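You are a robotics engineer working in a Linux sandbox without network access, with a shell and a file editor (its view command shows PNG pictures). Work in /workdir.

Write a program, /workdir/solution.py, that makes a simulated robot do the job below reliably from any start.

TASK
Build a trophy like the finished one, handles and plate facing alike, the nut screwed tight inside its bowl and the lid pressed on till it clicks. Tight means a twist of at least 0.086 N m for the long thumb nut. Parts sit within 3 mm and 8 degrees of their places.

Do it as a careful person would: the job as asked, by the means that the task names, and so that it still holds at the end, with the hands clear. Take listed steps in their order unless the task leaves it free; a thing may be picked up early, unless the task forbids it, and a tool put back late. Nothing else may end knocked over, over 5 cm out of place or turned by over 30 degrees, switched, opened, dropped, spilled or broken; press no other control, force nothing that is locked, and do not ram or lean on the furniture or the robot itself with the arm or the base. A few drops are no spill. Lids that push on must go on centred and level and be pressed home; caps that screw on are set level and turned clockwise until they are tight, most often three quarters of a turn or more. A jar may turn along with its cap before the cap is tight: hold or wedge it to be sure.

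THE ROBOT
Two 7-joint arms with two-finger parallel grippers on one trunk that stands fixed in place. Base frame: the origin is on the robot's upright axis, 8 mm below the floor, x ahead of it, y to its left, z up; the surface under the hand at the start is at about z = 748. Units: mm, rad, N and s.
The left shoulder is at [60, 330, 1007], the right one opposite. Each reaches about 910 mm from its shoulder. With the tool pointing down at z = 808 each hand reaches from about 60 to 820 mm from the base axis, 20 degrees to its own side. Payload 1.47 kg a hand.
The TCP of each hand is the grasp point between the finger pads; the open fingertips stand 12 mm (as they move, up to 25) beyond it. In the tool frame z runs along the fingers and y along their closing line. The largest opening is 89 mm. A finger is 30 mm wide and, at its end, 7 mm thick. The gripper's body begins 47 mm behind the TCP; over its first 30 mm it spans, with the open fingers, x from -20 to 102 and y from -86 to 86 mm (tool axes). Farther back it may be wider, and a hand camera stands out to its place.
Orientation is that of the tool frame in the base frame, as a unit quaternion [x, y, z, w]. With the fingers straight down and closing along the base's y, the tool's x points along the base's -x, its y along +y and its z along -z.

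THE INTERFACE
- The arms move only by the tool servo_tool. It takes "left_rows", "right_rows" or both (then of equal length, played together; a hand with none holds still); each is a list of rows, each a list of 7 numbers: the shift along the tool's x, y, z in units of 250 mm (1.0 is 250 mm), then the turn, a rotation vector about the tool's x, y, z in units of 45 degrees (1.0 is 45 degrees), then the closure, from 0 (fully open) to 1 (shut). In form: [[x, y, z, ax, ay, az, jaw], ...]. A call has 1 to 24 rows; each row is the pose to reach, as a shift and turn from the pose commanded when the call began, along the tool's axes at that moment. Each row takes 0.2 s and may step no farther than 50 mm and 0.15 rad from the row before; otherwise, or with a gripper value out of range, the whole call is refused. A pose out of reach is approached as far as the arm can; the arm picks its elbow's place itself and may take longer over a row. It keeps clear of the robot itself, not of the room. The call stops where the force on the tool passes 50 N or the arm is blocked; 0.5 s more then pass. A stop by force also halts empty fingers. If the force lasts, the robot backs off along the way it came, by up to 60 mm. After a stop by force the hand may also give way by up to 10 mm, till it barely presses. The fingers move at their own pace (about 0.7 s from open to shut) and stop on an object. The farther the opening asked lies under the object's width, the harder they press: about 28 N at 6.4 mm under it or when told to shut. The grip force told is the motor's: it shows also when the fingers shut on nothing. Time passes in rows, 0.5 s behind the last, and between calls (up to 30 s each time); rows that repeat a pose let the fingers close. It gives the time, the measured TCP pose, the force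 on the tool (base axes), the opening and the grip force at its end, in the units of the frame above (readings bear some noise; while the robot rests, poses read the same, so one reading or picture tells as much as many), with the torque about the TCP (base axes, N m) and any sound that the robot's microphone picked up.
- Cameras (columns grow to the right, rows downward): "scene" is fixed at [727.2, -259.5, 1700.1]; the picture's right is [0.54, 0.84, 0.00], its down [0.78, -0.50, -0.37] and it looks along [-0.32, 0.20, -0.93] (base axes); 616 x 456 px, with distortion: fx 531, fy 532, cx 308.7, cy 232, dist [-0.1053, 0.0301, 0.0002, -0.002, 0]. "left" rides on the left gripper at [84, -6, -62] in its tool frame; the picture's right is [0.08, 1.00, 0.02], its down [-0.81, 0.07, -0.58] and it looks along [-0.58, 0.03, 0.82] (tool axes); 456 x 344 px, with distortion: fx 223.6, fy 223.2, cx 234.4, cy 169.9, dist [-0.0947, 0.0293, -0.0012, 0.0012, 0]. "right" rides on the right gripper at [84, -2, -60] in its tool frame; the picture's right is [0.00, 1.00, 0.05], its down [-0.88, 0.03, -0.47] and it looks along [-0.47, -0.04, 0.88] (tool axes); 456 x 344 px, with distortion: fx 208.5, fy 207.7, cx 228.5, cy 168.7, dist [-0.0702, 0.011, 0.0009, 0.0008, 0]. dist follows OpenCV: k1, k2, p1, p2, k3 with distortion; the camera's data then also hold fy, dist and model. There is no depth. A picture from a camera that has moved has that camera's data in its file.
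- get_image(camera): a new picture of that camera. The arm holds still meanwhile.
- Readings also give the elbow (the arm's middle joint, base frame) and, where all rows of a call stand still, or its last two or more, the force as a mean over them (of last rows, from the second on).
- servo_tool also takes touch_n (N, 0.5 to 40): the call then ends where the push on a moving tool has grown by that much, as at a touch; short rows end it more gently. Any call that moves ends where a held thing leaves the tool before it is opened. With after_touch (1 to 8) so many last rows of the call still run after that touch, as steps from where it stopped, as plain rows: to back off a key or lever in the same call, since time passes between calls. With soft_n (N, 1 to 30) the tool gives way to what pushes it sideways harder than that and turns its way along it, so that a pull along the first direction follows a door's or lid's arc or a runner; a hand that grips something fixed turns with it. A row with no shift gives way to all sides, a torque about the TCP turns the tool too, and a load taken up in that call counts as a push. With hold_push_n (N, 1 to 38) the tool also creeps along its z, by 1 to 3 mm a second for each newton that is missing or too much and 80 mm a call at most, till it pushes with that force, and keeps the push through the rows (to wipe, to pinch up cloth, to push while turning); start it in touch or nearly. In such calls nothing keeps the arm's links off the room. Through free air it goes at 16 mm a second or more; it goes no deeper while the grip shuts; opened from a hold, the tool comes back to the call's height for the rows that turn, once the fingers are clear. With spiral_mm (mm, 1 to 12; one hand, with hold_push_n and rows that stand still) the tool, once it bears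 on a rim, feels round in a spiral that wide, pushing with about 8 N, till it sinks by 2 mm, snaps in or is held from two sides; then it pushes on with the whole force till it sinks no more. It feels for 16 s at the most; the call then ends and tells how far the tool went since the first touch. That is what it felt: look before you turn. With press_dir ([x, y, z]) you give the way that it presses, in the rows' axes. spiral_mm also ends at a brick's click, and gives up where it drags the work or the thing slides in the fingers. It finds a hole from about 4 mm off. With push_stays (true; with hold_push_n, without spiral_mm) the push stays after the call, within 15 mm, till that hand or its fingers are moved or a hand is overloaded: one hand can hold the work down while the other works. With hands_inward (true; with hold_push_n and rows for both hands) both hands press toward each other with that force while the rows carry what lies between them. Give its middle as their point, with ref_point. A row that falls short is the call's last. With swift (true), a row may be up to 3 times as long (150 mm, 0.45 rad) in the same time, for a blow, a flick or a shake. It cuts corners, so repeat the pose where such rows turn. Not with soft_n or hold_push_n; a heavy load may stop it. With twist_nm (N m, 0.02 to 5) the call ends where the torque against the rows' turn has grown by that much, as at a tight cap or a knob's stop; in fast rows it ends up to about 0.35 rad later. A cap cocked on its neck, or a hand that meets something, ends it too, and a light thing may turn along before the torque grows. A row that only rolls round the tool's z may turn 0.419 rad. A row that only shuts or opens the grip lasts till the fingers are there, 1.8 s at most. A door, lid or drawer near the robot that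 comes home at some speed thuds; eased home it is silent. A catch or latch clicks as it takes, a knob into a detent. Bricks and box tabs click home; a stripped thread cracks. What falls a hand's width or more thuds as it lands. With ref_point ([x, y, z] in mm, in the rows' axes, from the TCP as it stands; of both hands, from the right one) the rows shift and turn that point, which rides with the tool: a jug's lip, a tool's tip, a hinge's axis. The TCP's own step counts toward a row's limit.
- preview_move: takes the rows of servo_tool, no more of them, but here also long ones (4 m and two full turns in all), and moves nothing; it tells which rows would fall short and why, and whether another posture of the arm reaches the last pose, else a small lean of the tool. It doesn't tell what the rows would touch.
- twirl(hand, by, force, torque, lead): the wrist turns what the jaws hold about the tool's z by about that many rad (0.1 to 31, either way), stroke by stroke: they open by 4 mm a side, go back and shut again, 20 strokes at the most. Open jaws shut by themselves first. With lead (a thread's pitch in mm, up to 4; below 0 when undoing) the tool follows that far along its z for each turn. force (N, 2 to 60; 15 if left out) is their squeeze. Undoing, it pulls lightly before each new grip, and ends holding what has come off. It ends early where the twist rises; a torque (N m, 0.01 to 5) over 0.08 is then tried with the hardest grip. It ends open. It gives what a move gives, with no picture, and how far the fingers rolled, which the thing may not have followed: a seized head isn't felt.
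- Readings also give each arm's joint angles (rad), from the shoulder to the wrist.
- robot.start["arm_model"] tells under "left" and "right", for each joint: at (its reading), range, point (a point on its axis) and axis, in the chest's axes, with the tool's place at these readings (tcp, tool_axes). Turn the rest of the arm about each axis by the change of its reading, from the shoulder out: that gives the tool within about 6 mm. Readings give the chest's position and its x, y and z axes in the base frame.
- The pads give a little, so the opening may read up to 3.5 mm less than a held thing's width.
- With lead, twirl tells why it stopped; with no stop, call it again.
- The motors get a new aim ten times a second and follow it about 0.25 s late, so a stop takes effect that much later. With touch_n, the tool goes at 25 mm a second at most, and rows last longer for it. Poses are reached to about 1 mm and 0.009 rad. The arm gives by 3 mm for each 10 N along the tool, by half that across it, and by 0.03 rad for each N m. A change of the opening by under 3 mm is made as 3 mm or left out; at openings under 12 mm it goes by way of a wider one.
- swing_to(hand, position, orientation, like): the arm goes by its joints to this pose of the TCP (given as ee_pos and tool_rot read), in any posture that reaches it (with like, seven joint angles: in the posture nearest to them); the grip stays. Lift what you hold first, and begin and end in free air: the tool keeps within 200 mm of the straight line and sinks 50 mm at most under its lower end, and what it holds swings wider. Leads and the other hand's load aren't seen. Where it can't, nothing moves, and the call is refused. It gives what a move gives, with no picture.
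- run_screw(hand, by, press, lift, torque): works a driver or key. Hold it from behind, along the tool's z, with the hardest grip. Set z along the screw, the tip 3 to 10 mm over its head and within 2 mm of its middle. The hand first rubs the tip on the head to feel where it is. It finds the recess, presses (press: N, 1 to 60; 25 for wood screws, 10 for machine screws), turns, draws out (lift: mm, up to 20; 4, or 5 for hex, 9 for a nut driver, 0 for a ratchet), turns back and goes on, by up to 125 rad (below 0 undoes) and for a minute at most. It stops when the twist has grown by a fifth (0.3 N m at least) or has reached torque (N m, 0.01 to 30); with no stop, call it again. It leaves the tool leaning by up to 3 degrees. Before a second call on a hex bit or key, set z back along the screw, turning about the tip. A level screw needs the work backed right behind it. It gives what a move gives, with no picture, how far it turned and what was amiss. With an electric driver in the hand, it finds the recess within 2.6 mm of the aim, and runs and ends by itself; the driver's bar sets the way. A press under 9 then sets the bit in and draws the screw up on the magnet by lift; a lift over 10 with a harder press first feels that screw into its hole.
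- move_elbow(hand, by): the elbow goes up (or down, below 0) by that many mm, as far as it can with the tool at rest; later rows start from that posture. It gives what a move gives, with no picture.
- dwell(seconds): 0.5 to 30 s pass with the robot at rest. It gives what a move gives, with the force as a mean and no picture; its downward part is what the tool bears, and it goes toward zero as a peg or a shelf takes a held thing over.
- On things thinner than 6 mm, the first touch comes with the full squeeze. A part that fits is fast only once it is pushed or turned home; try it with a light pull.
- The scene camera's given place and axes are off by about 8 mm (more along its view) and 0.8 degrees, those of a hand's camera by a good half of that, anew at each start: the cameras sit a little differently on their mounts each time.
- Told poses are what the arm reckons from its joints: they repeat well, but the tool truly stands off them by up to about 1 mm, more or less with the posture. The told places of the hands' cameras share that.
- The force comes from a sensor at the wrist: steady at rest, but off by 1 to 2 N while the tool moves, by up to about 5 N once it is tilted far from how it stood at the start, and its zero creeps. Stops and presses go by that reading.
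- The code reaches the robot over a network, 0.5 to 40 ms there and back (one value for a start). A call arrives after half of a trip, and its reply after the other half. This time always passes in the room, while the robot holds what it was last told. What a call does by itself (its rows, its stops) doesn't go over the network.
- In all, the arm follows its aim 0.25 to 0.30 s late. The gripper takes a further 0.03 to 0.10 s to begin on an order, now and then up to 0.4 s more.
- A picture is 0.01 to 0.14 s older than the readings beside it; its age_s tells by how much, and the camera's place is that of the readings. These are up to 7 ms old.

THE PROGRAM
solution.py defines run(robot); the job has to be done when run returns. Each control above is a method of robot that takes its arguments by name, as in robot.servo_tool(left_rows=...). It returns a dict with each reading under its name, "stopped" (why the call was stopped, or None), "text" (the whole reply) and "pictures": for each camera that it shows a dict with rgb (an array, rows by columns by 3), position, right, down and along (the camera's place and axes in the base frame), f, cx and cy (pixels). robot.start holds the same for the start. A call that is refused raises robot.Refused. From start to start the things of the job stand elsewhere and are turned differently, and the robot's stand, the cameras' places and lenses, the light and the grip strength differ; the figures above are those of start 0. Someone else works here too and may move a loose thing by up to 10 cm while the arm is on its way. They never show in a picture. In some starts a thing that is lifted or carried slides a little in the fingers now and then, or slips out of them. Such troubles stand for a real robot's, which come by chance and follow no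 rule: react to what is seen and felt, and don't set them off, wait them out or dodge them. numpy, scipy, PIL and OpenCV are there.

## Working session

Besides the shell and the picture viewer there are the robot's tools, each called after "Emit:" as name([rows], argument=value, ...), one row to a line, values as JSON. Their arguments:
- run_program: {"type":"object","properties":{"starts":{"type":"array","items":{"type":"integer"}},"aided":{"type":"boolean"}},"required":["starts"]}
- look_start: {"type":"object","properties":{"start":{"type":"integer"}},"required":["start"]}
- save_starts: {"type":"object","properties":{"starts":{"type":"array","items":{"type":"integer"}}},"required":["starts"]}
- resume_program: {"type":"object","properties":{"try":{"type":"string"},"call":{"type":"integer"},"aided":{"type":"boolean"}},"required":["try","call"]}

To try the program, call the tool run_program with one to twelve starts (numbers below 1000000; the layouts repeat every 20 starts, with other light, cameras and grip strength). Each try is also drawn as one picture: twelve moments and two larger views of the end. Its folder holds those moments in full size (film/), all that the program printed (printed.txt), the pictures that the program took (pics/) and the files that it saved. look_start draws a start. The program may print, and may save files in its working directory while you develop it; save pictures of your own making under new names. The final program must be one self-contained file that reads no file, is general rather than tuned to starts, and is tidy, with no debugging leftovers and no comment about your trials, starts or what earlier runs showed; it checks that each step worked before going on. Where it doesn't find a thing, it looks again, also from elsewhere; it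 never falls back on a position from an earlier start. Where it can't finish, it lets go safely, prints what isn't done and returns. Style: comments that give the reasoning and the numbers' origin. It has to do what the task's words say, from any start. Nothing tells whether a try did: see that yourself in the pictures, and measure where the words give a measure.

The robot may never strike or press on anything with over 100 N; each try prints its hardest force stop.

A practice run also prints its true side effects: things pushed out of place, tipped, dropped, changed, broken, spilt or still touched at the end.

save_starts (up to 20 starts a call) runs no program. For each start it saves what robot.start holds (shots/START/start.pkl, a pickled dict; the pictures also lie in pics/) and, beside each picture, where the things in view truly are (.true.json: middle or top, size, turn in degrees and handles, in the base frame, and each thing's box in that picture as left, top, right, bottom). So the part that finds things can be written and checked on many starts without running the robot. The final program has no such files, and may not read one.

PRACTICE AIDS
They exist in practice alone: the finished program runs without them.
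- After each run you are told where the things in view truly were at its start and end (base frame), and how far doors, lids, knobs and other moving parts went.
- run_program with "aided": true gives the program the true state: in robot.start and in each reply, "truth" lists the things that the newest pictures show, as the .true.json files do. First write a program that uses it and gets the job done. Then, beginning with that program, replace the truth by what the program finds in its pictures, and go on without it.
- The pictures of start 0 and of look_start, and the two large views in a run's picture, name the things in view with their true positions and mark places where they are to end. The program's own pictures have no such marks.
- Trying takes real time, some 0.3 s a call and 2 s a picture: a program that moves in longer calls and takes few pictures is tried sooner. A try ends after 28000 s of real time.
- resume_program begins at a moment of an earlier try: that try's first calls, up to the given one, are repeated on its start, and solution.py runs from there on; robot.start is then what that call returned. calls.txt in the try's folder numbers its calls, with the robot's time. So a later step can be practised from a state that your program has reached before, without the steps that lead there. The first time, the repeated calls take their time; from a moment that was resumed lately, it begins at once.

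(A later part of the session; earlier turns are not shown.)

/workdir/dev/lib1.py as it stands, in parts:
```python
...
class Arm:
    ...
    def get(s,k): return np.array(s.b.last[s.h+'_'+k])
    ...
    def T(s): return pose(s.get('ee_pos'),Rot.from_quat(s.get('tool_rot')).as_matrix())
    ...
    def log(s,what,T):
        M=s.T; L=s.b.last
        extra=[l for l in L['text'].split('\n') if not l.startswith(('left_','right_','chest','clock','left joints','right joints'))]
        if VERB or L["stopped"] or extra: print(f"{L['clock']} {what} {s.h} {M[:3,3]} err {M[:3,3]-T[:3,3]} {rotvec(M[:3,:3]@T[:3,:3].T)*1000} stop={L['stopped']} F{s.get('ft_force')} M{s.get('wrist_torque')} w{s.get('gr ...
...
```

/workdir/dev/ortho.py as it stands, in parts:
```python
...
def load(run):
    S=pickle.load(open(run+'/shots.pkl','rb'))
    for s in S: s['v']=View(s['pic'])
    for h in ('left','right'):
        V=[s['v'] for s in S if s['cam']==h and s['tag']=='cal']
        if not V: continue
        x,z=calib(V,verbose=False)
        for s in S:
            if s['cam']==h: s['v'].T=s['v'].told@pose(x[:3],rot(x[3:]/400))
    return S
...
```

Emit:
run_program(starts=[21,22,24,27,28,29,30,31,38,39], aided=true)

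```text
start 21: the program ran to its end; ended at 46 s after 28 calls; force stops 0; side effects: none; picture: runs/008_start21/film.png
truly, at the start (base frame, mm): marble trophy base middle [624.0, -101.0, 823.0], turned -5.0 degrees; trophy plate middle [516.0, -262.0, 769.0], turned 145.0 degrees; trophy plinth middle [506.0, -158.0, 760.0], turned -171.0 degrees; trophy collar middle [412.0, -175.0, 757.0], turned 67.0 degrees; trophy column middle [419.0, -284.0, 774.0], turned -67.0 degrees; trophy collar middle [512.0, 245.0, 757.0], turned 39.0 degrees; trophy stem middle [540.0, 149.0, 765.0], turned -150.0 degrees; trophy bowl middle [594.0, 209.0, 771.0], turned -93.0 degrees; long thumb nut middle [472.0, -397.0, 757.0], turned -9.0 degrees; star lid middle [612.0, 113.0, 783.0], turned -128.0 degrees; red trophy parts tray middle [470.0, -232.0, 758.0], turned -83.0 degrees; paint brush middle [610.0, -299.0, 754.0], turned 83.0 degrees; blue trophy parts tray middle [567.0, 168.0, 756.0], turned -90.0 degrees; blunt pencil middle [569.0, -571.0, 752.0], turned 71.0 degrees; paint brush middle [648.0, -295.0, 754.0], turned 81.0 degrees; blunt pencil middle [604.0, -562.0, 752.0], turned 77.0 degrees
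truly, at the end (base frame, mm): marble trophy base middle [624.0, -101.0, 823.0], turned -5.0 degrees; trophy plate middle [516.0, -262.0, 769.0], turned 145.0 degrees; trophy plinth middle [506.0, -158.0, 760.0], turned -171.0 degrees; trophy collar middle [412.0, -175.0, 757.0], turned 67.0 degrees; trophy column middle [419.0, -284.0, 774.0], turned -67.0 degrees; trophy collar middle [512.0, 245.0, 757.0], turned 39.0 degrees; trophy stem middle [540.0, 149.0, 765.0], turned -150.0 degrees; trophy bowl middle [594.0, 209.0, 771.0], turned -93.0 degrees; long thumb nut middle [472.0, -397.0, 757.0], turned -9.0 degrees; star lid middle [612.0, 113.0, 783.0], turned -128.0 degrees; paint brush middle [610.0, -299.0, 754.0], turned 83.0 degrees; paint brush middle [648.0, -295.0, 754.0], turned 81.0 degrees; red trophy parts tray middle [470.0, -232.0, 758.0], turned -83.0 degrees; ink pad middle [725.0, -416.0, 756.0], turned 119.0 degrees; wooden door plaque middle [786.0, -264.0, 755.0], turned 100.0 degrees; blunt pencil middle [604.0, -562.0, 752.0], turned 77.0 degrees

start 22: the program ran to its end; ended at 47 s after 28 calls; force stops 0; side effects: none; picture: runs/008_start22/film.png
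truly, at the start (base frame, mm): marble trophy base middle [471.0, 63.0, 811.0], turned -14.0 degrees; trophy plate middle [550.0, -146.0, 757.0], turned 159.0 degrees; trophy plinth middle [520.0, -60.0, 748.0], turned 112.0 degrees; trophy collar middle [433.0, -104.0, 745.0], turned 148.0 degrees; trophy column middle [478.0, -148.0, 762.0], turned -103.0 degrees; trophy collar middle [328.0, 307.0, 745.0], turned -75.0 degrees; trophy stem middle [343.0, 235.0, 753.0], turned -14.0 degrees; trophy bowl middle [414.0, 288.0, 759.0], turned 147.0 degrees; long thumb nut middle [379.0, 194.0, 749.0], turned 56.0 degrees; star lid middle [539.0, -295.0, 767.0], turned 101.0 degrees; red trophy parts tray middle [499.0, -127.0, 746.0], turned -74.0 degrees; paint brush middle [632.0, -88.0, 742.0], turned 119.0 degrees; blue trophy parts tray middle [390.0, 258.0, 744.0], turned -81.0 degrees; paint brush middle [698.0, -136.0, 742.0], turned 110.0 degrees; finished trophy middle [443.0, 509.0, 846.0], turned -93.0 degrees
truly, at the end (base frame, mm): marble trophy base middle [471.0, 63.0, 811.0], turned -14.0 degrees; trophy plate middle [550.0, -146.0, 757.0], turned 159.0 degrees; trophy plinth middle [520.0, -60.0, 748.0], turned 112.0 degrees; trophy collar middle [433.0, -104.0, 745.0], turned 148.0 degrees; trophy column middle [478.0, -148.0, 762.0], turned -103.0 degrees; trophy collar middle [328.0, 307.0, 745.0], turned -75.0 degrees; trophy stem middle [343.0, 235.0, 753.0], turned -14.0 degrees; trophy bowl middle [414.0, 288.0, 759.0], turned 147.0 degrees; long thumb nut middle [379.0, 194.0, 749.0], turned 56.0 degrees; star lid middle [539.0, -295.0, 767.0], turned 101.0 degrees; finished trophy middle [443.0, 509.0, 846.0], turned -93.0 degrees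; blunt pencil middle [743.0, -397.0, 741.0], turned 112.0 degrees; blunt pencil middle [720.0, -450.0, 741.0], turned 133.0 degrees; red trophy parts tray middle [499.0, -127.0, 746.0], turned -74.0 degrees; blunt pencil middle [769.0, -378.0, 741.0], turned 103.0 degrees; blunt pencil middle [790.0, -373.0, 741.0], turned 106.0 degrees
truly, parts that move: glue gun stand switch turns from -12 (shut) to 12 (open) degrees: -12 at the start, -12 to -12 on the way, -12 at the end

start 24: the program ran to its end; ended at 47 s after 28 calls; force stops 0; side effects: none; picture: runs/008_start24/film.png
truly, at the start (base frame, mm): marble trophy base middle [423.0, 71.0, 808.0], turned -130.0 degrees; trophy plate middle [480.0, -185.0, 754.0], turned 14.0 degrees; trophy plinth middle [489.0, -108.0, 745.0], turned 25.0 degrees; trophy collar middle [403.0, -84.0, 742.0], turned -95.0 degrees; trophy column middle [392.0, -183.0, 759.0], turned -162.0 degrees; trophy collar middle [418.0, 365.0, 742.0], turned 161.0 degrees; trophy stem middle [399.0, 294.0, 750.0], turned -82.0 degrees; trophy bowl middle [488.0, 351.0, 756.0], turned 9.0 degrees; long thumb nut middle [439.0, -283.0, 742.0], turned 11.0 degrees; star lid middle [459.0, 269.0, 769.0], turned 84.0 degrees; blue trophy parts tray middle [444.0, 309.0, 741.0], turned -104.0 degrees; red trophy parts tray middle [458.0, -133.0, 743.0], turned -95.0 degrees; award card middle [718.0, 116.0, 736.0], turned -88.0 degrees; award card middle [718.0, 116.0, 735.0], turned -90.0 degrees; award card middle [718.0, 116.0, 734.0], turned -92.0 degrees; paint brush middle [603.0, -123.0, 740.0], turned 91.0 degrees
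truly, at the end (base frame, mm): marble trophy base middle [423.0, 71.0, 808.0], turned -130.0 degrees; trophy plate middle [480.0, -185.0, 754.0], turned 14.0 degrees; trophy plinth middle [489.0, -108.0, 745.0], turned 25.0 degrees; trophy collar middle [403.0, -84.0, 742.0], turned -95.0 degrees; trophy column middle [392.0, -183.0, 759.0], turned -162.0 degrees; trophy collar middle [418.0, 365.0, 742.0], turned 161.0 degrees; trophy stem middle [399.0, 294.0, 750.0], turned -82.0 degrees; trophy bowl middle [488.0, 351.0, 756.0], turned 9.0 degrees; long thumb nut middle [439.0, -283.0, 742.0], turned 11.0 degrees; star lid middle [459.0, 269.0, 769.0], turned 84.0 degrees; blunt pencil middle [630.0, -411.0, 738.0], turned 87.0 degrees; blunt pencil middle [550.0, -441.0, 738.0], turned 41.0 degrees; blunt pencil middle [652.0, -412.0, 738.0], turned 90.0 degrees; blunt pencil middle [674.0, -413.0, 738.0], turned 93.0 degrees; good stamp middle [738.0, -411.0, 768.0], turned 52.0 degrees; ink pad middle [736.0, -262.0, 742.0], turned 98.0 degrees
truly, parts that move: glue gun stand switch turns from -12 (shut) to 12 (open) degrees: -12 at the start, -12 to -12 on the way, -12 at the end; sharpener crank turns from 0 (shut) to 360 (open) degrees: -0 at the start, -0 to -0 on the way, -0 at the end

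start 27: the program ran to its end; ended at 47 s after 28 calls; force stops 0; side effects: none; picture: runs/008_start27/film.png
truly, at the start (base frame, mm): marble trophy base middle [568.0, 40.0, 823.0], turned -172.0 degrees; trophy plate middle [543.0, -117.0, 768.0], turned 172.0 degrees; trophy plinth middle [554.0, -172.0, 759.0], turned 71.0 degrees; trophy collar middle [645.0, -170.0, 756.0], turned 164.0 degrees; trophy column middle [626.0, -114.0, 773.0], turned 177.0 degrees; trophy collar middle [608.0, 207.0, 756.0], turned 176.0 degrees; trophy stem middle [627.0, 270.0, 764.0], turned -150.0 degrees; trophy bowl middle [525.0, 233.0, 770.0], turned 161.0 degrees; long thumb nut middle [556.0, 303.0, 760.0], turned 69.0 degrees; star lid middle [610.0, -301.0, 779.0], turned 24.0 degrees; red trophy parts tray middle [592.0, -140.0, 757.0], turned 93.0 degrees; blue trophy parts tray middle [581.0, 264.0, 755.0], turned 80.0 degrees; finished trophy middle [648.0, 514.0, 857.0], turned -102.0 degrees; paint brush middle [726.0, -155.0, 754.0], turned 86.0 degrees; paint brush middle [751.0, -123.0, 754.0], turned 86.0 degrees
truly, at the end (base frame, mm): marble trophy base middle [568.0, 40.0, 823.0], turned -172.0 degrees; trophy plate middle [543.0, -117.0, 768.0], turned 172.0 degrees; trophy plinth middle [554.0, -172.0, 759.0], turned 71.0 degrees; trophy collar middle [645.0, -170.0, 756.0], turned 164.0 degrees; trophy column middle [626.0, -114.0, 773.0], turned 177.0 degrees; trophy collar middle [608.0, 207.0, 756.0], turned 176.0 degrees; trophy stem middle [627.0, 270.0, 764.0], turned -150.0 degrees; trophy bowl middle [525.0, 233.0, 770.0], turned 161.0 degrees; long thumb nut middle [556.0, 303.0, 760.0], turned 69.0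 degrees; star lid middle [610.0, -301.0, 779.0], turned 24.0 degrees; blunt pencil middle [671.0, -386.0, 752.0], turned 65.0 degrees; red trophy parts tray middle [592.0, -140.0, 757.0], turned 93.0 degrees; blunt pencil middle [719.0, -443.0, 752.0], turned 86.0 degrees; blunt pencil middle [766.0, -404.0, 752.0], turned 93.0 degrees; paint brush middle [726.0, -155.0, 754.0], turned 86.0 degrees; blunt pencil middle [790.0, -429.0, 752.0], turned 91.0 degrees

start 28: the program ran to its end; ended at 45 s after 28 calls; force stops 0; side effects: none; picture: runs/008_start28/film.png
truly, at the start (base frame, mm): marble trophy base middle [545.0, -130.0, 808.0], turned 159.0 degrees; trophy plate middle [555.0, 18.0, 754.0], turned -165.0 degrees; trophy plinth middle [551.0, 128.0, 745.0], turned 72.0 degrees; trophy collar middle [477.0, 132.0, 742.0], turned 94.0 degrees; trophy column middle [455.0, 67.0, 759.0], turned -116.0 degrees; trophy collar middle [399.0, -243.0, 742.0], turned 140.0 degrees; trophy stem middle [374.0, -316.0, 750.0], turned -71.0 degrees; trophy bowl middle [473.0, -240.0, 756.0], turned -141.0 degrees; long thumb nut middle [427.0, -372.0, 746.0], turned 180.0 degrees; star lid middle [419.0, -479.0, 764.0], turned 175.0 degrees; blue trophy parts tray middle [426.0, -303.0, 741.0], turned -97.0 degrees; red trophy parts tray middle [517.0, 85.0, 743.0], turned -102.0 degrees; paint brush middle [568.0, -373.0, 739.0], turned 91.0 degrees; finished trophy middle [574.0, 284.0, 843.0], turned -130.0 degrees; paint brush middle [603.0, -362.0, 739.0], turned 82.0 degrees; wooden door plaque middle [700.0, -332.0, 740.0], turned 94.0 degrees
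truly, at the end (base frame, mm): marble trophy base middle [545.0, -130.0, 808.0], turned 159.0 degrees; trophy plate middle [555.0, 18.0, 754.0], turned -165.0 degrees; trophy plinth middle [551.0, 128.0, 745.0], turned 72.0 degrees; trophy collar middle [477.0, 132.0, 742.0], turned 94.0 degrees; trophy column middle [455.0, 67.0, 759.0], turned -116.0 degrees; trophy collar middle [399.0, -243.0, 742.0], turned 140.0 degrees; trophy stem middle [374.0, -316.0, 750.0], turned -71.0 degrees; trophy bowl middle [473.0, -240.0, 756.0], turned -141.0 degrees; long thumb nut middle [427.0, -372.0, 746.0], turned 180.0 degrees; star lid middle [419.0, -479.0, 764.0], turned 175.0 degrees; paint brush middle [568.0, -373.0, 739.0], turned 91.0 degrees; paint brush middle [603.0, -362.0, 739.0], turned 82.0 degrees; wooden door plaque middle [700.0, -332.0, 740.0], turned 94.0 degrees; blue trophy parts tray middle [426.0, -303.0, 741.0], turned -97.0 degrees; ink pad middle [668.0, -487.0, 741.0], turned 102.0 degrees; blue paint pot middle [771.0, -486.0, 757.0], turned 59.0 degrees

start 29: the program ran to its end; ended at 45 s after 28 calls; force stops 0; side effects: none; picture: runs/008_start29/film.png
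truly, at the start (base frame, mm): marble trophy base middle [569.0, -12.0, 808.0], turned 134.0 degrees; trophy plate middle [569.0, 169.0, 754.0], turned 87.0 degrees; trophy plinth middle [631.0, 241.0, 745.0], turned 118.0 degrees; trophy collar middle [558.0, 274.0, 742.0], turned 71.0 degrees; trophy column middle [517.0, 221.0, 759.0], turned -132.0 degrees; trophy collar middle [476.0, -148.0, 742.0], turned 87.0 degrees; trophy stem middle [491.0, -198.0, 750.0], turned 51.0 degrees; trophy bowl middle [557.0, -150.0, 756.0], turned 127.0 degrees; long thumb nut middle [479.0, -377.0, 742.0], turned 122.0 degrees; star lid middle [532.0, -253.0, 768.0], turned 85.0 degrees; blue trophy parts tray middle [511.0, -209.0, 741.0], turned -86.0 degrees; paint brush middle [647.0, -254.0, 739.0], turned 80.0 degrees; paint brush middle [672.0, -258.0, 739.0], turned 83.0 degrees; red trophy parts tray middle [563.0, 216.0, 743.0], turned -121.0 degrees; blunt pencil middle [558.0, -494.0, 738.0], turned 81.0 degrees; blunt pencil middle [638.0, -526.0, 738.0], turned 79.0 degrees
truly, at the end (base frame, mm): marble trophy base middle [569.0, -12.0, 808.0], turned 134.0 degrees; trophy plate middle [569.0, 169.0, 754.0], turned 87.0 degrees; trophy plinth middle [631.0, 241.0, 745.0], turned 118.0 degrees; trophy collar middle [558.0, 274.0, 742.0], turned 71.0 degrees; trophy column middle [517.0, 221.0, 759.0], turned -132.0 degrees; trophy collar middle [476.0, -148.0, 742.0], turned 87.0 degrees; trophy stem middle [491.0, -198.0, 750.0], turned 51.0 degrees; trophy bowl middle [557.0, -150.0, 756.0], turned 127.0 degrees; long thumb nut middle [479.0, -377.0, 742.0], turned 122.0 degrees; star lid middle [532.0, -253.0, 768.0], turned 85.0 degrees; paint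 brush middle [647.0, -254.0, 739.0], turned 80.0 degrees; paint brush middle [672.0, -258.0, 739.0], turned 83.0 degrees; blue trophy parts tray middle [511.0, -209.0, 741.0], turned -86.0 degrees; blunt pencil middle [558.0, -494.0, 738.0], turned 81.0 degrees; ink pad middle [748.0, -411.0, 741.0], turned 82.0 degrees; blunt pencil middle [638.0, -526.0, 738.0], turned 79.0 degrees

start 30: the program ran to its end; ended at 47 s after 28 calls; force stops 0; side effects: none; picture: runs/008_start30/film.png
truly, at the start (base frame, mm): marble trophy base middle [460.0, -45.0, 811.0], turned -165.0 degrees; trophy plate middle [502.0, -315.0, 757.0], turned 102.0 degrees; trophy plinth middle [503.0, -231.0, 748.0], turned 65.0 degrees; trophy collar middle [436.0, -170.0, 745.0], turned 29.0 degrees; trophy column middle [412.0, -265.0, 762.0], turned -72.0 degrees; trophy collar middle [443.0, 185.0, 745.0], turned -154.0 degrees; trophy stem middle [469.0, 120.0, 753.0], turned -162.0 degrees; trophy bowl middle [506.0, 219.0, 759.0], turned -130.0 degrees; long thumb nut middle [595.0, -416.0, 745.0], turned 178.0 degrees; star lid middle [539.0, 124.0, 771.0], turned 165.0 degrees; blue trophy parts tray middle [500.0, 156.0, 744.0], turned -73.0 degrees; red trophy parts tray middle [472.0, -252.0, 746.0], turned -106.0 degrees; paint brush middle [641.0, -258.0, 742.0], turned 76.0 degrees; greeting card middle [694.0, 233.0, 737.0], turned -69.0 degrees; blunt pencil middle [623.0, -527.0, 740.0], turned 81.0 degrees; paint brush middle [678.0, -286.0, 742.0], turned 84.0 degrees
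truly, at the end (base frame, mm): marble trophy base middle [460.0, -45.0, 811.0], turned -165.0 degrees; trophy plate middle [502.0, -315.0, 757.0], turned 102.0 degrees; trophy plinth middle [503.0, -231.0, 748.0], turned 65.0 degrees; trophy collar middle [436.0, -170.0, 745.0], turned 29.0 degrees; trophy column middle [412.0, -265.0, 762.0], turned -72.0 degrees; trophy collar middle [443.0, 185.0, 745.0], turned -154.0 degrees; trophy stem middle [469.0, 120.0, 753.0], turned -162.0 degrees; trophy bowl middle [506.0, 219.0, 759.0], turned -130.0 degrees; long thumb nut middle [595.0, -416.0, 745.0], turned 178.0 degrees; star lid middle [539.0, 124.0, 771.0], turned 165.0 degrees; paint brush middle [641.0, -258.0, 742.0], turned 76.0 degrees; red trophy parts tray middle [472.0, -252.0, 746.0], turned -106.0 degrees; paint brush middle [678.0, -286.0, 742.0], turned 84.0 degrees; blunt pencil middle [623.0, -527.0, 740.0], turned 81.0 degrees; wooden door plaque middle [771.0, -286.0, 743.0], turned 89.0 degrees; ink pad middle [773.0, -432.0, 744.0], turned 72.0 degrees

start 31: the program ran to its end; ended at 47 s after 28 calls; force stops 0; side effects: none; picture: runs/008_start31/film.png
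truly, at the start (base frame, mm): marble trophy base middle [548.0, -127.0, 815.0], turned -1.0 degrees; trophy plate middle [625.0, -394.0, 760.0], turned -11.0 degrees; trophy plinth middle [624.0, -292.0, 751.0], turned -85.0 degrees; trophy collar middle [562.0, -267.0, 748.0], turned 96.0 degrees; trophy column middle [560.0, -354.0, 765.0], turned 39.0 degrees; trophy collar middle [531.0, 133.0, 748.0], turned -96.0 degrees; trophy stem middle [515.0, 78.0, 756.0], turned 60.0 degrees; trophy bowl middle [616.0, 138.0, 762.0], turned 70.0 degrees; long thumb nut middle [601.0, -500.0, 748.0], turned 112.0 degrees; star lid middle [594.0, 8.0, 775.0], turned -34.0 degrees; blue trophy parts tray middle [572.0, 73.0, 747.0], turned -97.0 degrees; red trophy parts tray middle [592.0, -329.0, 749.0], turned -97.0 degrees; paint brush middle [716.0, -364.0, 746.0], turned 89.0 degrees; blunt pencil middle [667.0, -658.0, 744.0], turned 67.0 degrees
truly, at the end (base frame, mm): marble trophy base middle [548.0, -127.0, 815.0], turned -1.0 degrees; trophy plate middle [625.0, -394.0, 760.0], turned -11.0 degrees; trophy plinth middle [624.0, -292.0, 751.0], turned -85.0 degrees; trophy collar middle [562.0, -267.0, 748.0], turned 96.0 degrees; trophy column middle [560.0, -354.0, 765.0], turned 39.0 degrees; trophy collar middle [531.0, 133.0, 748.0], turned -96.0 degrees; trophy stem middle [515.0, 78.0, 756.0], turned 60.0 degrees; trophy bowl middle [616.0, 138.0, 762.0], turned 70.0 degrees; long thumb nut middle [601.0, -500.0, 748.0], turned 112.0 degrees; star lid middle [594.0, 8.0, 775.0], turned -34.0 degrees; red trophy parts tray middle [592.0, -329.0, 749.0], turned -97.0 degrees; paint brush middle [716.0, -364.0, 746.0], turned 89.0 degrees; paint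 brush middle [770.0, -338.0, 746.0], turned 89.0 degrees; wooden door plaque middle [863.0, -304.0, 746.0], turned 99.0 degrees; blunt pencil middle [667.0, -658.0, 744.0], turned 67.0 degrees

start 38: the program ran to its end; ended at 46 s after 28 calls; force stops 0; side effects: none; picture: runs/008_start38/film.png
truly, at the start (base frame, mm): marble trophy base middle [696.0, -94.0, 814.0], turned -59.0 degrees; trophy plate middle [502.0, -249.0, 760.0], turned -82.0 degrees; trophy plinth middle [497.0, -341.0, 751.0], turned 11.0 degrees; trophy collar middle [587.0, -351.0, 748.0], turned 92.0 degrees; trophy column middle [574.0, -218.0, 765.0], turned 178.0 degrees; trophy collar middle [656.0, 10.0, 748.0], turned -73.0 degrees; trophy stem middle [671.0, 114.0, 756.0], turned -34.0 degrees; trophy bowl middle [582.0, 62.0, 762.0], turned 114.0 degrees; long thumb nut middle [566.0, -477.0, 748.0], turned 120.0 degrees; star lid middle [585.0, 145.0, 775.0], turned -63.0 degrees; red trophy parts tray middle [538.0, -274.0, 749.0], turned 92.0 degrees; paint brush middle [695.0, -357.0, 746.0], turned 83.0 degrees; blue trophy parts tray middle [622.0, 101.0, 747.0], turned 75.0 degrees; paint brush middle [736.0, -353.0, 746.0], turned 85.0 degrees
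truly, at the end (base frame, mm): marble trophy base middle [696.0, -94.0, 814.0], turned -59.0 degrees; trophy plate middle [502.0, -249.0, 760.0], turned -82.0 degrees; trophy plinth middle [497.0, -341.0, 751.0], turned 11.0 degrees; trophy collar middle [587.0, -351.0, 748.0], turned 92.0 degrees; trophy column middle [574.0, -218.0, 765.0], turned 178.0 degrees; trophy collar middle [656.0, 10.0, 748.0], turned -73.0 degrees; trophy stem middle [671.0, 114.0, 756.0], turned -34.0 degrees; trophy bowl middle [582.0, 62.0, 762.0], turned 114.0 degrees; long thumb nut middle [566.0, -477.0, 748.0], turned 120.0 degrees; star lid middle [585.0, 145.0, 775.0], turned -63.0 degrees; red trophy parts tray middle [538.0, -274.0, 749.0], turned 92.0 degrees; paint brush middle [695.0, -357.0, 746.0], turned 83.0 degrees; paint brush middle [736.0, -353.0, 746.0], turned 85.0 degrees; wooden door plaque middle [837.0, -329.0, 746.0], turned 123.0 degrees; ink pad middle [822.0, -513.0, 748.0], turned 69.0 degrees; blunt pencil middle [709.0, -621.0, 744.0], turned 81.0 degrees

start 39: the program ran to its end; ended at 47 s after 28 calls; force stops 0; side effects: none; picture: runs/008_start39/film.png
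truly, at the start (base frame, mm): marble trophy base middle [629.0, 160.0, 811.0], turned 53.0 degrees; trophy plate middle [591.0, -9.0, 757.0], turned -150.0 degrees; trophy plinth middle [600.0, -121.0, 748.0], turned 15.0 degrees; trophy collar middle [668.0, -91.0, 745.0], turned 113.0 degrees; trophy column middle [666.0, -25.0, 762.0], turned 60.0 degrees; trophy collar middle [595.0, 328.0, 745.0], turned 158.0 degrees; trophy stem middle [576.0, 391.0, 753.0], turned 169.0 degrees; trophy bowl middle [501.0, 317.0, 759.0], turned -13.0 degrees; long thumb nut middle [564.0, 445.0, 749.0], turned -22.0 degrees; star lid middle [648.0, -218.0, 767.0], turned 34.0 degrees; red trophy parts tray middle [631.0, -63.0, 746.0], turned 103.0 degrees; blue trophy parts tray middle [543.0, 356.0, 744.0], turned 105.0 degrees; paint brush middle [752.0, -59.0, 742.0], turned 97.0 degrees; finished trophy middle [556.0, 614.0, 846.0], turned -24.0 degrees; paint brush middle [788.0, -52.0, 742.0], turned 98.0 degrees; greeting card middle [725.0, 473.0, 737.0], turned -103.0 degrees
truly, at the end (base frame, mm): marble trophy base middle [629.0, 160.0, 811.0], turned 53.0 degrees; trophy plate middle [591.0, -9.0, 757.0], turned -150.0 degrees; trophy plinth middle [600.0, -121.0, 748.0], turned 15.0 degrees; trophy collar middle [668.0, -91.0, 745.0], turned 113.0 degrees; trophy column middle [666.0, -25.0, 762.0], turned 60.0 degrees; trophy collar middle [595.0, 328.0, 745.0], turned 158.0 degrees; trophy stem middle [576.0, 391.0, 753.0], turned 169.0 degrees; trophy bowl middle [501.0, 317.0, 759.0], turned -13.0 degrees; long thumb nut middle [564.0, 445.0, 749.0], turned -22.0 degrees; star lid middle [648.0, -218.0, 767.0], turned 34.0 degrees; blunt pencil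 middle [797.0, -369.0, 740.0], turned 101.0 degrees; blunt pencil middle [823.0, -322.0, 740.0], turned 96.0 degrees; red trophy parts tray middle [631.0, -63.0, 746.0], turned 103.0 degrees; blunt pencil middle [846.0, -341.0, 740.0], turned 97.0 degrees; finished trophy middle [556.0, 614.0, 846.0], turned -24.0 degrees; blunt pencil middle [865.0, -294.0, 740.0], turned 99.0 degrees
```

```bash
cd /workdir
cat > dev/p1_geom.py <<'E'
"""Builds the trophy: plate, plinth, collar, column, collar, stem, bowl, nut, lid.

Everything is found by fitting the outlines of known shapes to the edges in the hand
cameras' pictures, because polished metal has no steady colour. Each part is looked at
again before it is gripped, in the hand, and in its place. Units: mm, rad, N.
"""
import functools
import itertools

import cv2
import numpy as np
from scipy.spatial import ConvexHull
from scipy.spatial.transform import Rotation

# ------------------------------------------------------------------------- poses

inv, norm, rad = np.linalg.inv, np.linalg.norm, np.radians
X, Y, Z = np.eye(3)


def pose(position=(0, 0, 0), axes=np.eye(3)):
    """A pose is a 4 x 4 matrix."""
    matrix = np.eye(4)
    matrix[:3, :3], matrix[:3, 3] = axes, position
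    return matrix


def turn(vector):
    return pose(axes=cv2.Rodrigues(np.asarray(vector, float))[0])


def turn_of(matrix):
    return Rotation.from_matrix(matrix[:3, :3]).as_rotvec()


def moved(matrix, points):
    return np.asarray(points) @ matrix[:3, :3].T + matrix[:3, 3]


def unit(vectors):
    return vectors / np.maximum(norm(vectors, axis=-1, keepdims=True), 1e-9)


def heading(vector):
    return np.arctan2(vector[1], vector[0])


def wrapped(angle, period=2 * np.pi):
    return (angle + period / 2) % period - period / 2


# ------------------------------------------------------------------------ shapes

class Shape:
    """A rigid body made of convex pieces, with rings (the rims of holes) drawn on it."""

    def __init__(self, pieces, rings=(), spacing=2.5, shortest_edge=0.0):
        self.pieces = [np.asarray(piece, float) for piece in pieces]
        self.rings, self.spacing, self.shortest_edge = list(rings), spacing, shortest_edge
        self.corners = np.vstack(self.pieces)
        self.middle = (self.corners.min(0) + self.corners.max(0)) / 2
        self.radius = norm(self.corners - self.middle, axis=1).max()
        self.hulls = [ConvexHull(piece) for piece in self.pieces]
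        planes = [np.unique(hull.equations.round(4), axis=0) for hull in self.hulls]
        self.planes = np.vstack(planes).astype(np.float32)
        self.first_plane = np.cumsum([0] + [len(p) for p in planes[:-1]])

    @functools.cached_property
    def edges(self):
        """Points on all edges: place, stretch of edge, and the two faces' normals."""
        lines = []
        for hull in self.hulls:
            normals = hull.equations[:, :3]
            for face, k in np.ndindex(hull.neighbors.shape):
                other = hull.neighbors[face, k]
                if face < other and normals[face] @ normals[other] < 0.9999:
                    ends = hull.points[np.delete(hull.simplices[face], k)]
                    lines.append((*ends, normals[face], normals[other]))
        for radius, height, facing in self.rings:
            ring = revolved([(radius, height)], 16 if radius < 10 else 32)
            lines += [(a, b, facing * Z, unit(facing * Z - 0.9 * unit((a + b) * (X + Y))))
                      for a, b in zip(ring, np.roll(ring, 1, 0))]
        samples = []
        for a, b, left, right in lines:
            if norm(b - a) > self.shortest_edge:
                count = max(1, round(norm(b - a) / self.spacing))
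                samples += [(a + (b - a) * (k + 0.5) / count, (b - a) / count, left, right)
                            for k in range(count)]
        return np.array(samples).transpose(1, 0, 2).copy()

    def outline(self, eye):
        """The creases and silhouettes that the eye sees, as points and stretches."""
        points, stretch, left, right = self.edges
        sight = eye - points
        front_left, front_right = (left * sight).sum(1) > 0, (right * sight).sum(1) > 0
        crease = (left * right).sum(1) < 0.77                  # bent by over 40 degrees
        drawn = np.flatnonzero((front_left != front_right) | (crease & front_left))
        drawn = drawn[~self.hides(points[drawn], eye)]
        # On a round surface the facets' edges zigzag; its true silhouette doesn't.
        along = unit(np.cross((left + right)[drawn], sight[drawn]))
        smooth = along * (along * stretch[drawn]).sum(1, keepdims=True)
        return points[drawn], np.where(crease[drawn, None], stretch[drawn], smooth)

    def over_faces(self, points):
        return np.float32(points) @ self.planes[:, :3].T + self.planes[:, 3]

    def hides(self, points, eye, grown=-0.15):
        """Which points' lines of sight pass through the body."""
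        start = self.over_faces(points) - np.float32(grown)
        fall = start - (self.over_faces(eye) - np.float32(grown))
        crossing = start / np.where(fall == 0, np.float32(-1e-6), fall)
        enters = np.maximum.reduceat(np.where(fall > 0, crossing, 0), self.first_plane, 1)
        leaves = np.minimum.reduceat(np.where(fall > 0, 1, crossing), self.first_plane, 1)
        return (enters < leaves).any(1)

    def distance(self, points):
        """How far points lie outside the body; an underestimate beyond its corners."""
        return np.maximum.reduceat(self.over_faces(points), self.first_plane, 1).min(1)


def box(xs, ys, zs):
    return np.array(list(itertools.product(xs, ys, zs)), float)


def revolved(profile, facets=32):
    """The corners of a profile of (radius, height) pairs turned about z."""
    angles = np.arange(facets) * 2 * np.pi / facets
    return np.array([(r * np.cos(a), r * np.sin(a), z) for r, z in profile for a in angles])


def slab(outline, thickness):
    """The corners of an outline of (x, z) pairs given a thickness along y."""
    return np.array([(x, y, z) for x, z in outline for y in (-thickness / 2, thickness / 2)])


def mirrored(pieces, axis=X):
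    return pieces + [piece * (1 - 2 * axis) for piece in pieces]


def star(outer, inner, height, thickness):
    def corner(k):
        radius = inner if k % 2 else outer
        return radius * np.sin(k * np.pi / 5), height + radius * np.cos(k * np.pi / 5)
    return [slab([corner(k - 1), corner(k), corner(k + 1), (0, height)], thickness)
            for k in range(0, 10, 2)]


def tray(height):
    """A tray of 210 x 170 mm: its floor, four walls and the cut corners between them."""
    corner = np.array([(x, y, z) for x, y in ((105, 77), (97, 85), (101, 75), (95, 81))
                       for z in (0, height)])
    walls = (mirrored([box((101, 105), (-75, 75), (0, height))])
             + mirrored([box((-95, 95), (81, 85), (0, height))] + mirrored([corner]), Y))
    return Shape(walls, spacing=8, shortest_edge=50)


# Sizes are measured in rectified close-ups. A part's origin is the middle of its foot.
TRAY_FLOOR = 4.0
BASE_TOP = 30.0
ROD = np.array([0.0, 14.0, 0.0])        # the rod's axis on the base
ROD_TOP = 148.7
SLOT = np.array([0.0, -43.0, BASE_TOP])  # where the plate stands, its lettering toward -y
POST_HEIGHT = 16.0
HOLE = 3.8

POST = [box(xs, SLOT[1] + np.array(ys), (BASE_TOP, BASE_TOP + POST_HEIGHT))
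        for xs, ys in (((26, 36), (-4.8, 4.8)),)]
HANDLE = [slab(outline, 3.2) for outline in (
    [(26, 12), (25, 15), (42, 18), (41, 21)], [(42, 18), (41, 21), (44.6, 21), (44.6, 32), (41, 32)],
    [(44.6, 32), (41, 32), (41, 35), (29, 33), (29, 30)])]
SHAPES = {
    "red tray": tray(18),
    "blue tray": tray(14),
    "base": Shape([box((-45, 45), (-55, 55), (0, BASE_TOP)),
                   ROD + revolved([(2.6, BASE_TOP), (2.6, 132)], 12),
                   ROD + revolved([(3, 132), (3, ROD_TOP)], 12)] + mirrored(POST), spacing=3.5),
    "plate": Shape([box((-31, 31), (-1.5, 1.5), (0, 32))]),
    "plinth": Shape([box((-27, 27), (-27, 27), (0, 14))], [(HOLE, 14, 1), (HOLE, 0, -1)]),
    "collar": Shape([revolved([(20.3, 0), (20.3, 8)])], [(HOLE, 8, 1), (HOLE, 0, -1)]),
    "column": Shape([revolved([(15.2, 0), (15.2, 42)])], [(HOLE, 42, 1), (HOLE, 0, -1)]),
    "stem": Shape([revolved([(17, 0), (17, 2), (7, 9.5)]),
                   revolved([(7, 9), (9.5, 14.5), (8, 19)], 16),
                   revolved([(8, 18.5), (13, 24)])], [(HOLE, 24, 1), (HOLE, 0, -1)]),
    "bowl": Shape([revolved([(10, 0), (18, 4), (24, 11), (27.5, 20), (29, 36)])]
                  + mirrored(HANDLE), [(26.5, 36, 1), (HOLE, 0, -1)]),
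    "nut": Shape([revolved([(8, 0), (8, 40)], 20)], spacing=2),
    "lid": Shape([revolved([(25.5, 0), (25.5, 5)]),
                  revolved([(29, 5), (26, 12), (19, 20), (7, 29)])] + star(17.5, 8, 43.5, 7)),
}

# The finished trophy from the bottom up, with the height of each part's foot. The nut
# bears on the bowl's 3 mm floor, and the lid's 5 mm spigot goes down inside the bowl.
STACK = [("plinth", 30), ("collar", 44), ("column", 52), ("collar", 94), ("stem", 102),
         ("bowl", 126), ("nut", 129), ("lid", 157)]
PLACES = [("plate", pose(SLOT))] + [(name, pose(ROD + height * Z)) for name, height in STACK]
SHAPES["finished trophy"] = Shape(
    SHAPES["base"].pieces[:1] + mirrored(POST)
    + [moved(place, piece) for name, place in PLACES if name != "nut"
       for piece in SHAPES[name].pieces], spacing=4)

OPEN = 89.0


def fingertip(width):
    """How far the tips stand beyond the TCP: they swing on 55 mm links, 12 mm when open."""
    return np.sqrt(55 ** 2 - (width / 2 - 9) ** 2) - 30.0


def finger_pieces(width):
    """Both fingers from the tips back, and the links that they swing on."""
    y, z = width / 2, fingertip(width)
    return mirrored([
        box((-15, 15), (y, y + 7), (z - 24, z)),
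        box((-15, 15), (y, y + 11), (z - 40, z - 24)),
        np.vstack([box((-14, 14), (y + 3, y + 18), (z - 38,)),
                   box((-14, 14), (y + 3, y + 38), (z - 58, z - 68))]),
        np.vstack([box((-18, 18), (y + 3, y + 38), (z - 60,)), box((-18, 18), (12, 46), (-91,))]),
    ], Y)


def pad_shape(width):
    """The last 20 mm of the fingers with their rounded corners, as the cameras see them."""
    y, z = width / 2, fingertip(width)
    outline = [(side * (12 + 3 * np.cos(a)), z - 3 + 3 * np.sin(a))
               for side in (-1, 1) for a in rad([0, 30, 60, 90])] + [(-15, z - 36), (15, z - 36)]
    return Shape(mirrored([slab(outline, 3) + (y + 1.5) * Y], Y), spacing=1.5)


class Thing:
    """A shape at a pose in the base frame; support tells how well the pictures agree."""

    def __init__(self, name, at):
        self.name, self.shape, self.pose, self.support = name, SHAPES[name], at, 0.0

    @property
    def middle(self):
        return moved(self.pose, self.shape.middle)

    @property
    def corners(self):
        return moved(self.pose, self.shape.corners)

    def distance(self, points):
        return self.shape.distance(moved(inv(self.pose), points))


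E
cat > dev/p2_vision.py <<'E'
# ---------------------------------------------------------------------- pictures

class View:
    """One picture. A hand's camera sits at the tool's pose times the arm's mount."""

    def __init__(self, picture, arm, width):
        self.rgb, self.arm, self.width = picture["rgb"], arm, width
        self.tool = told_pose(picture) @ inv(arm.told_mount)
        self.focal = np.array([picture["f"], picture.get("fy", picture["f"])])
        self.centre = np.array([picture["cx"], picture["cy"]])
        self.distortion = picture.get("dist", np.zeros(5))
        # Slopes of the logarithm don't depend on exposure; the offset tames dark grain.
        level = np.log(self.rgb.astype(np.float32) + np.float32(0.3 * self.rgb.mean()))
        level = cv2.GaussianBlur(level, (0, 0), 0.6)
        self.slopes = [cv2.Sobel(level, -1, dx, 1 - dx, scale=1 / 8) for dx in (1, 0)]
        self.mask_hand()

    @property
    def camera(self):
        return self.tool @ self.arm.mount

    def project(self, points):
        camera = self.camera
        local = (points - camera[:3, 3]) @ camera[:3, :3]
        flat = local[..., :2] / np.maximum(local[..., 2:], 1.0)
        x, y = flat[..., 0], flat[..., 1]
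        k1, k2, p1, p2, k3 = self.distortion
        r2 = np.minimum(x * x + y * y, 4.0)       # the lens model holds only within view
        flat = (flat * (1 + r2 * (k1 + r2 * (k2 + r2 * k3)))[..., None]
                + flat * np.clip(2 * p1 * y + 2 * p2 * x, -0.1, 0.1)[..., None]
                + r2[..., None] * (p2, p1))
        return flat * self.focal + self.centre

    def silhouette(self, pieces, at, grown=0):
        mask = np.zeros(self.rgb.shape[:2], np.uint8)
        for piece in pieces:
            pixels = np.clip(self.project(moved(at, piece)), -3000, 3000)
            cv2.fillConvexPoly(mask, cv2.convexHull(np.int32(pixels * 8 + 0.5)), 1, shift=3)
        kernel = cv2.getStructuringElement(cv2.MORPH_ELLIPSE, (2 * abs(grown) + 1,) * 2)
        return (cv2.dilate if grown > 0 else cv2.erode)(mask, kernel) > 0

    def mask_hand(self):
        """Marks the pixels that show the room, not the hand or the picture's border."""
        hand = finger_pieces(self.width) + [box((-20, 20), (-45, 45), (-77, -47))]
        self.open = np.zeros(self.rgb.shape[:2], bool)
        self.open[3:-3, 3:-3] = ~self.silhouette(hand, self.tool, 3)[3:-3, 3:-3]

    def outline(self, shape, at, others=(), mask=None):
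        """What shows of a shape's outline: its points, their pixels, the normals in the
        picture, the pixels along those per mm of shift, and each stretch's length."""
        eye = self.camera[:3, 3]
        points, stretch = shape.outline(moved(inv(at), eye))
        points, stretch = moved(at, points), stretch @ at[:3, :3].T
        across = unit(np.cross(stretch, points - eye))
        pixels, ahead, aside = self.project(np.array([points, points + stretch, points + across]))
        normals = unit((ahead - pixels)[:, ::-1] * (1, -1))
        gain = across * ((aside - pixels) * normals).sum(1, keepdims=True)
        lengths = norm(ahead - pixels, axis=1)
        seen = lookup(self.open if mask is None else mask, pixels) & (lengths > 0.2)
        for other in others:
            if seen.any() and self.may_hide(other, points[seen]):
                back = inv(other.pose)
                seen[seen] = ~other.shape.hides(moved(back, points[seen]), moved(back, eye))
        return points[seen], pixels[seen], normals[seen], gain[seen], lengths[seen]

    def may_hide(self, thing, points):
        eye = self.camera[:3, 3]
        passing = norm(np.cross(unit(points - eye), thing.middle - eye), axis=1)
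        return passing.min() < thing.shape.radius

    def nearest_edges(self, pixels, normals, reach):
        """Along each normal: the offset of the likeliest edge, and its clarity (0 to 1)."""
        steps = np.arange(-reach - 0.5, reach + 0.6, 0.5)
        lines = np.float32(pixels[:, None] + steps[:, None] * normals[:, None])
        dx, dy = (cv2.remap(slope, lines, None, cv2.INTER_CUBIC) for slope in self.slopes)
        nx, ny = normals.T[:, :, None, None]
        across, along = norm(dx * nx + dy * ny, axis=2), norm(dx * ny - dy * nx, axis=2)
        before, here, after = across[:, :-2], across[:, 1:-1], across[:, 2:]
        clear = clarity(here, along[:, 1:-1]) * (here >= before) * (here > after)
        merit = clear * here ** 0.3 * np.exp(-(steps[1:-1] / reach) ** 2 * 1.5)
        best = np.arange(len(pixels)), merit.argmax(1)
        bend = np.minimum((before + after - 2 * here)[best], -1e-6)
        between = np.clip((before - after)[best] / (4 * bend), -0.25, 0.25)
        return steps[1:-1][best[1]] + between, clear[best]


def told_pose(picture):
    axes = np.array([picture["right"], picture["down"], picture["along"]]).T
    return pose(picture["position"], Rotation.from_matrix(axes).as_matrix())


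def lookup(image, pixels):
    """The image at the pixels, or at its border for those beyond it."""
    limit = image.shape[1] - 1, image.shape[0] - 1
    index = np.clip(pixels + 0.5, 0, limit).astype(int)
    return image[index[..., 1], index[..., 0]]


def clarity(across, along):
    """0 for grain and for edges over 27 degrees off the expected way, up to 1 for clear ones."""
    strength = np.maximum(across - 2 * along, 0) ** 2
    return strength / (strength + 0.02 ** 2)


# How far a fit may expect a pose to be off: shifts (mm), then turns (rad), in base axes.
RESTING = (20, 20, 0.01, 1e-4, 1e-4, 0.5)
UPRIGHT = (20, 20, 5, 1e-4, 1e-4, 0.5)
FREE = (20, 20, 5, 0.2, 0.2, 0.5)


def evidence(view, shape, at, reach, others=(), mask=None):
    """Weighted equations for the shift of a shape's outline points, and the lengths of
    outline (pixels) that lie on an edge and that show at all."""
    points, pixels, normals, gain, lengths = view.outline(shape, at, others, mask)
    if len(points) < 5:
        return np.zeros((0, 3)), np.zeros((0, 3)), np.zeros(0), np.zeros(2)
    offsets, clear = view.nearest_edges(pixels, normals, reach)
    weights = np.sqrt(lengths * clear / (1 + (offsets / (0.3 * reach)) ** 2))
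    matched = lengths * clear / (1 + (offsets / 1.2) ** 4)
    return points, gain * weights[:, None], offsets * weights, np.array([matched.sum(), lengths.sum()])


def twist_terms(points, gain, frame):
    """The equations' terms for a shift and a turn along the axes of a frame."""
    return np.hstack([gain @ frame[:3, :3], np.cross(points - frame[:3, 3], gain) @ frame[:3, :3]])


def nudged(at, frame, step):
    return frame @ pose(step[:3]) @ turn(step[3:]) @ inv(frame) @ at


def fit(thing, views, give=RESTING, reaches=(4, 3, 2, 2), others=(), axes=np.eye(3)):
    """Moves a thing until its outline lies on the pictures' edges; returns it."""
    stiffness, total = 1 / np.square(give), np.zeros(6)
    for reach in reaches:
        frame = pose(thing.middle, axes)
        points, gain, offsets, lengths = zip(*(
            evidence(view, thing.shape, thing.pose, reach, others) for view in views))
        terms = twist_terms(np.vstack(points), np.vstack(gain), frame)
        step = np.linalg.solve(terms.T @ terms + np.diag(stiffness),
                               terms.T @ np.concatenate(offsets) - stiffness * total)
        thing.pose, total = nudged(thing.pose, frame, step), total + step
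        matched, shown = np.sum(lengths, 0)
        thing.support = matched / (shown + 10)       # a few pixels alone prove nothing
    return thing


E
cat > dev/env.py <<'E'
import sys,pickle,time,glob,os,json
_d='/workdir/dev/'
for _f in sorted(glob.glob(_d+'p[0-9]_*.py')): exec(compile(open(_f).read(),_f,'exec'))
np.set_printoptions(suppress=True,precision=2,linewidth=200)
class FakeArm: pass
NAMES={'marble trophy base':'base','trophy plate':'plate','trophy plinth':'plinth','trophy collar':'collar','trophy column':'column','trophy stem':'stem','trophy bowl':'bowl','long thumb nut':'nut','star lid':'lid','finished trophy':'finished trophy','red trophy parts tray':'red tray','blue trophy parts tray':'blue tray'}
def truth_thing(t):
    n=NAMES[t['name']]; T=pose(t['centre'])@turn(Z*rad(t['yaw']))
    if t['tilt']>45: T=T@turn(Y*np.pi/2)
    return Thing(n,T@pose(-SHAPES[n].middle))
def load(run):
    S=pickle.load(open(run+'/shots.pkl','rb')); arms={}; truth={}
    for s in S:
        for t in s.get('truth') or []:
            if t['name'] in NAMES: truth.setdefault((t['name'],round(t['centre'][1]/50) if 'collar' in t['name'] else 0),truth_thing(t))
        h=s['cam']
        if h=='scene': continue
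        if h not in arms:
            a=arms[h]=FakeArm(); a.name=h; a.told_mount=inv(s['T'][h])@told_pose(s['pic']); a.mount=a.told_mount.copy()
        s['v']=View(s['pic'],arms[h],s['width'][h])
    return S,arms,list(truth.values())
def tile(ims,cols,name='/workdir/view/s.png'):
    h=max(i.shape[0] for i in ims); w=max(i.shape[1] for i in ims)
    ims=[cv2.copyMakeBorder(i,0,h-i.shape[0],0,w-i.shape[1],0) for i in ims]
    while len(ims)%cols: ims.append(ims[0]*0)
    cv2.imwrite(name,np.vstack([np.hstack(ims[i:i+cols]) for i in range(0,len(ims),cols)]))
def draw(v,things,size=None,around=None,sc=2,mask=None,text='',gamma=1):
    im=v.rgb[:,:,::-1].copy(); o=np.zeros(2); out=(int(im.shape[1]*sc),int(im.shape[0]*sc))
    if around is not None:
        p=v.project(around); c=(p.min(0)+p.max(0))/2; r=(p.max(0)-p.min(0)).max()/2+6; sc=size/2/r; o=c-r; out=(size,size)
    im=cv2.warpAffine(im,np.array([[sc,0,-o[0]*sc],[0,sc,-o[1]*sc]]),out,flags=cv2.INTER_CUBIC)
    im=(255*(im/255.)**gamma).astype(np.uint8)
    for t in things:
        for p in v.outline(t.shape,t.pose,[x for x in things if x is not t],mask)[1]:
            cv2.circle(im,tuple(np.int32((p-o)*sc*8)),8,(0,255,0),-1,cv2.LINE_AA,3)
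    cv2.putText(im,text,(3,14),0,.5,(255,255,0),1)
    return im
E
cat > dev/t1.py <<'E'
exec(open('/workdir/dev/env.py').read())
S,arms,truth=load('runs/006_start13')
for h,x in (('left',[1.7,-.84,.59,-.13,-.21,-.4]),('right',[-.11,4.85,4.19,.4,-.12,.44])):
    arms[h].mount=arms[h].told_mount@pose(x[:3])@turn(rad(x[3:]))
ims=[]
for name,idx in (('stem',[12,13]),('bowl',[14,15]),('lid',[16,17]),('base',[27,29,30]),('nut',[31,32,33]),('plate',[34,35]),('plinth',[36,35]),('collar',[36,33]),('column',[36,35]),('red tray',[36,35,34])):
    V=[S[i]['v'] for i in idx]
    t=min([t for t in truth if t.name==name],key=lambda t:norm(t.middle-V[0].camera[:3,3])); p0=t.pose.copy(); t0=time.time()
    fit(t,V,UPRIGHT,(5,4,3,2,2))
    print(name,t.pose[:3,3]-p0[:3,3],np.degrees(turn_of(t.pose@inv(p0)))[2].round(1),round(t.support,2),round(time.time()-t0,2))
    for v in (V[1:2] if name in('nut','plate') else V[-2:] if name in ('bowl','base','lid','red tray') else V[:1]): ims.append(draw(v,[t],360,t.corners if 'tray' not in name else t.corners[norm(t.corners-t.corners[norm(v.project(t.corners)-[228,100],axis=1).argmin()],axis=1)<40]*1.0,text=name))
v=S[12]['v']; SHAPES['pad']=pad_shape(88.8); t=Thing('pad',v.tool); ims.append(draw(v,[t],360,t.corners[:20],mask=v.open|True,gamma=.6))
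tile(ims,5)
E
python3 dev/t1.py
```

```text
stem [ 0.22 -0.59  0.29] -0.5 0.6 0.02
bowl [-0.78 -0.12 -0.03] 0.1 0.69 0.02
lid [-0.89 -1.05  0.16] -0.1 0.59 0.02
base [ 0.05  0.26 -0.01] -0.5 0.67 0.02
nut [-0.4  -0.58 -0.52] -0.3 0.62 0.01
plate [-0.21 -0.33  0.32] 0.0 0.77 0.01
plinth [-0.58 -0.1  -0.48] -0.8 0.76 0.01
collar [-0.29 -0.02 -2.15] -2.7 0.73 0.01
column [-0.72 -0.1  -0.03] -2.1 0.64 0.01
red tray [-0.2   0.75 -0.86] -0.1 0.36 0.02
```

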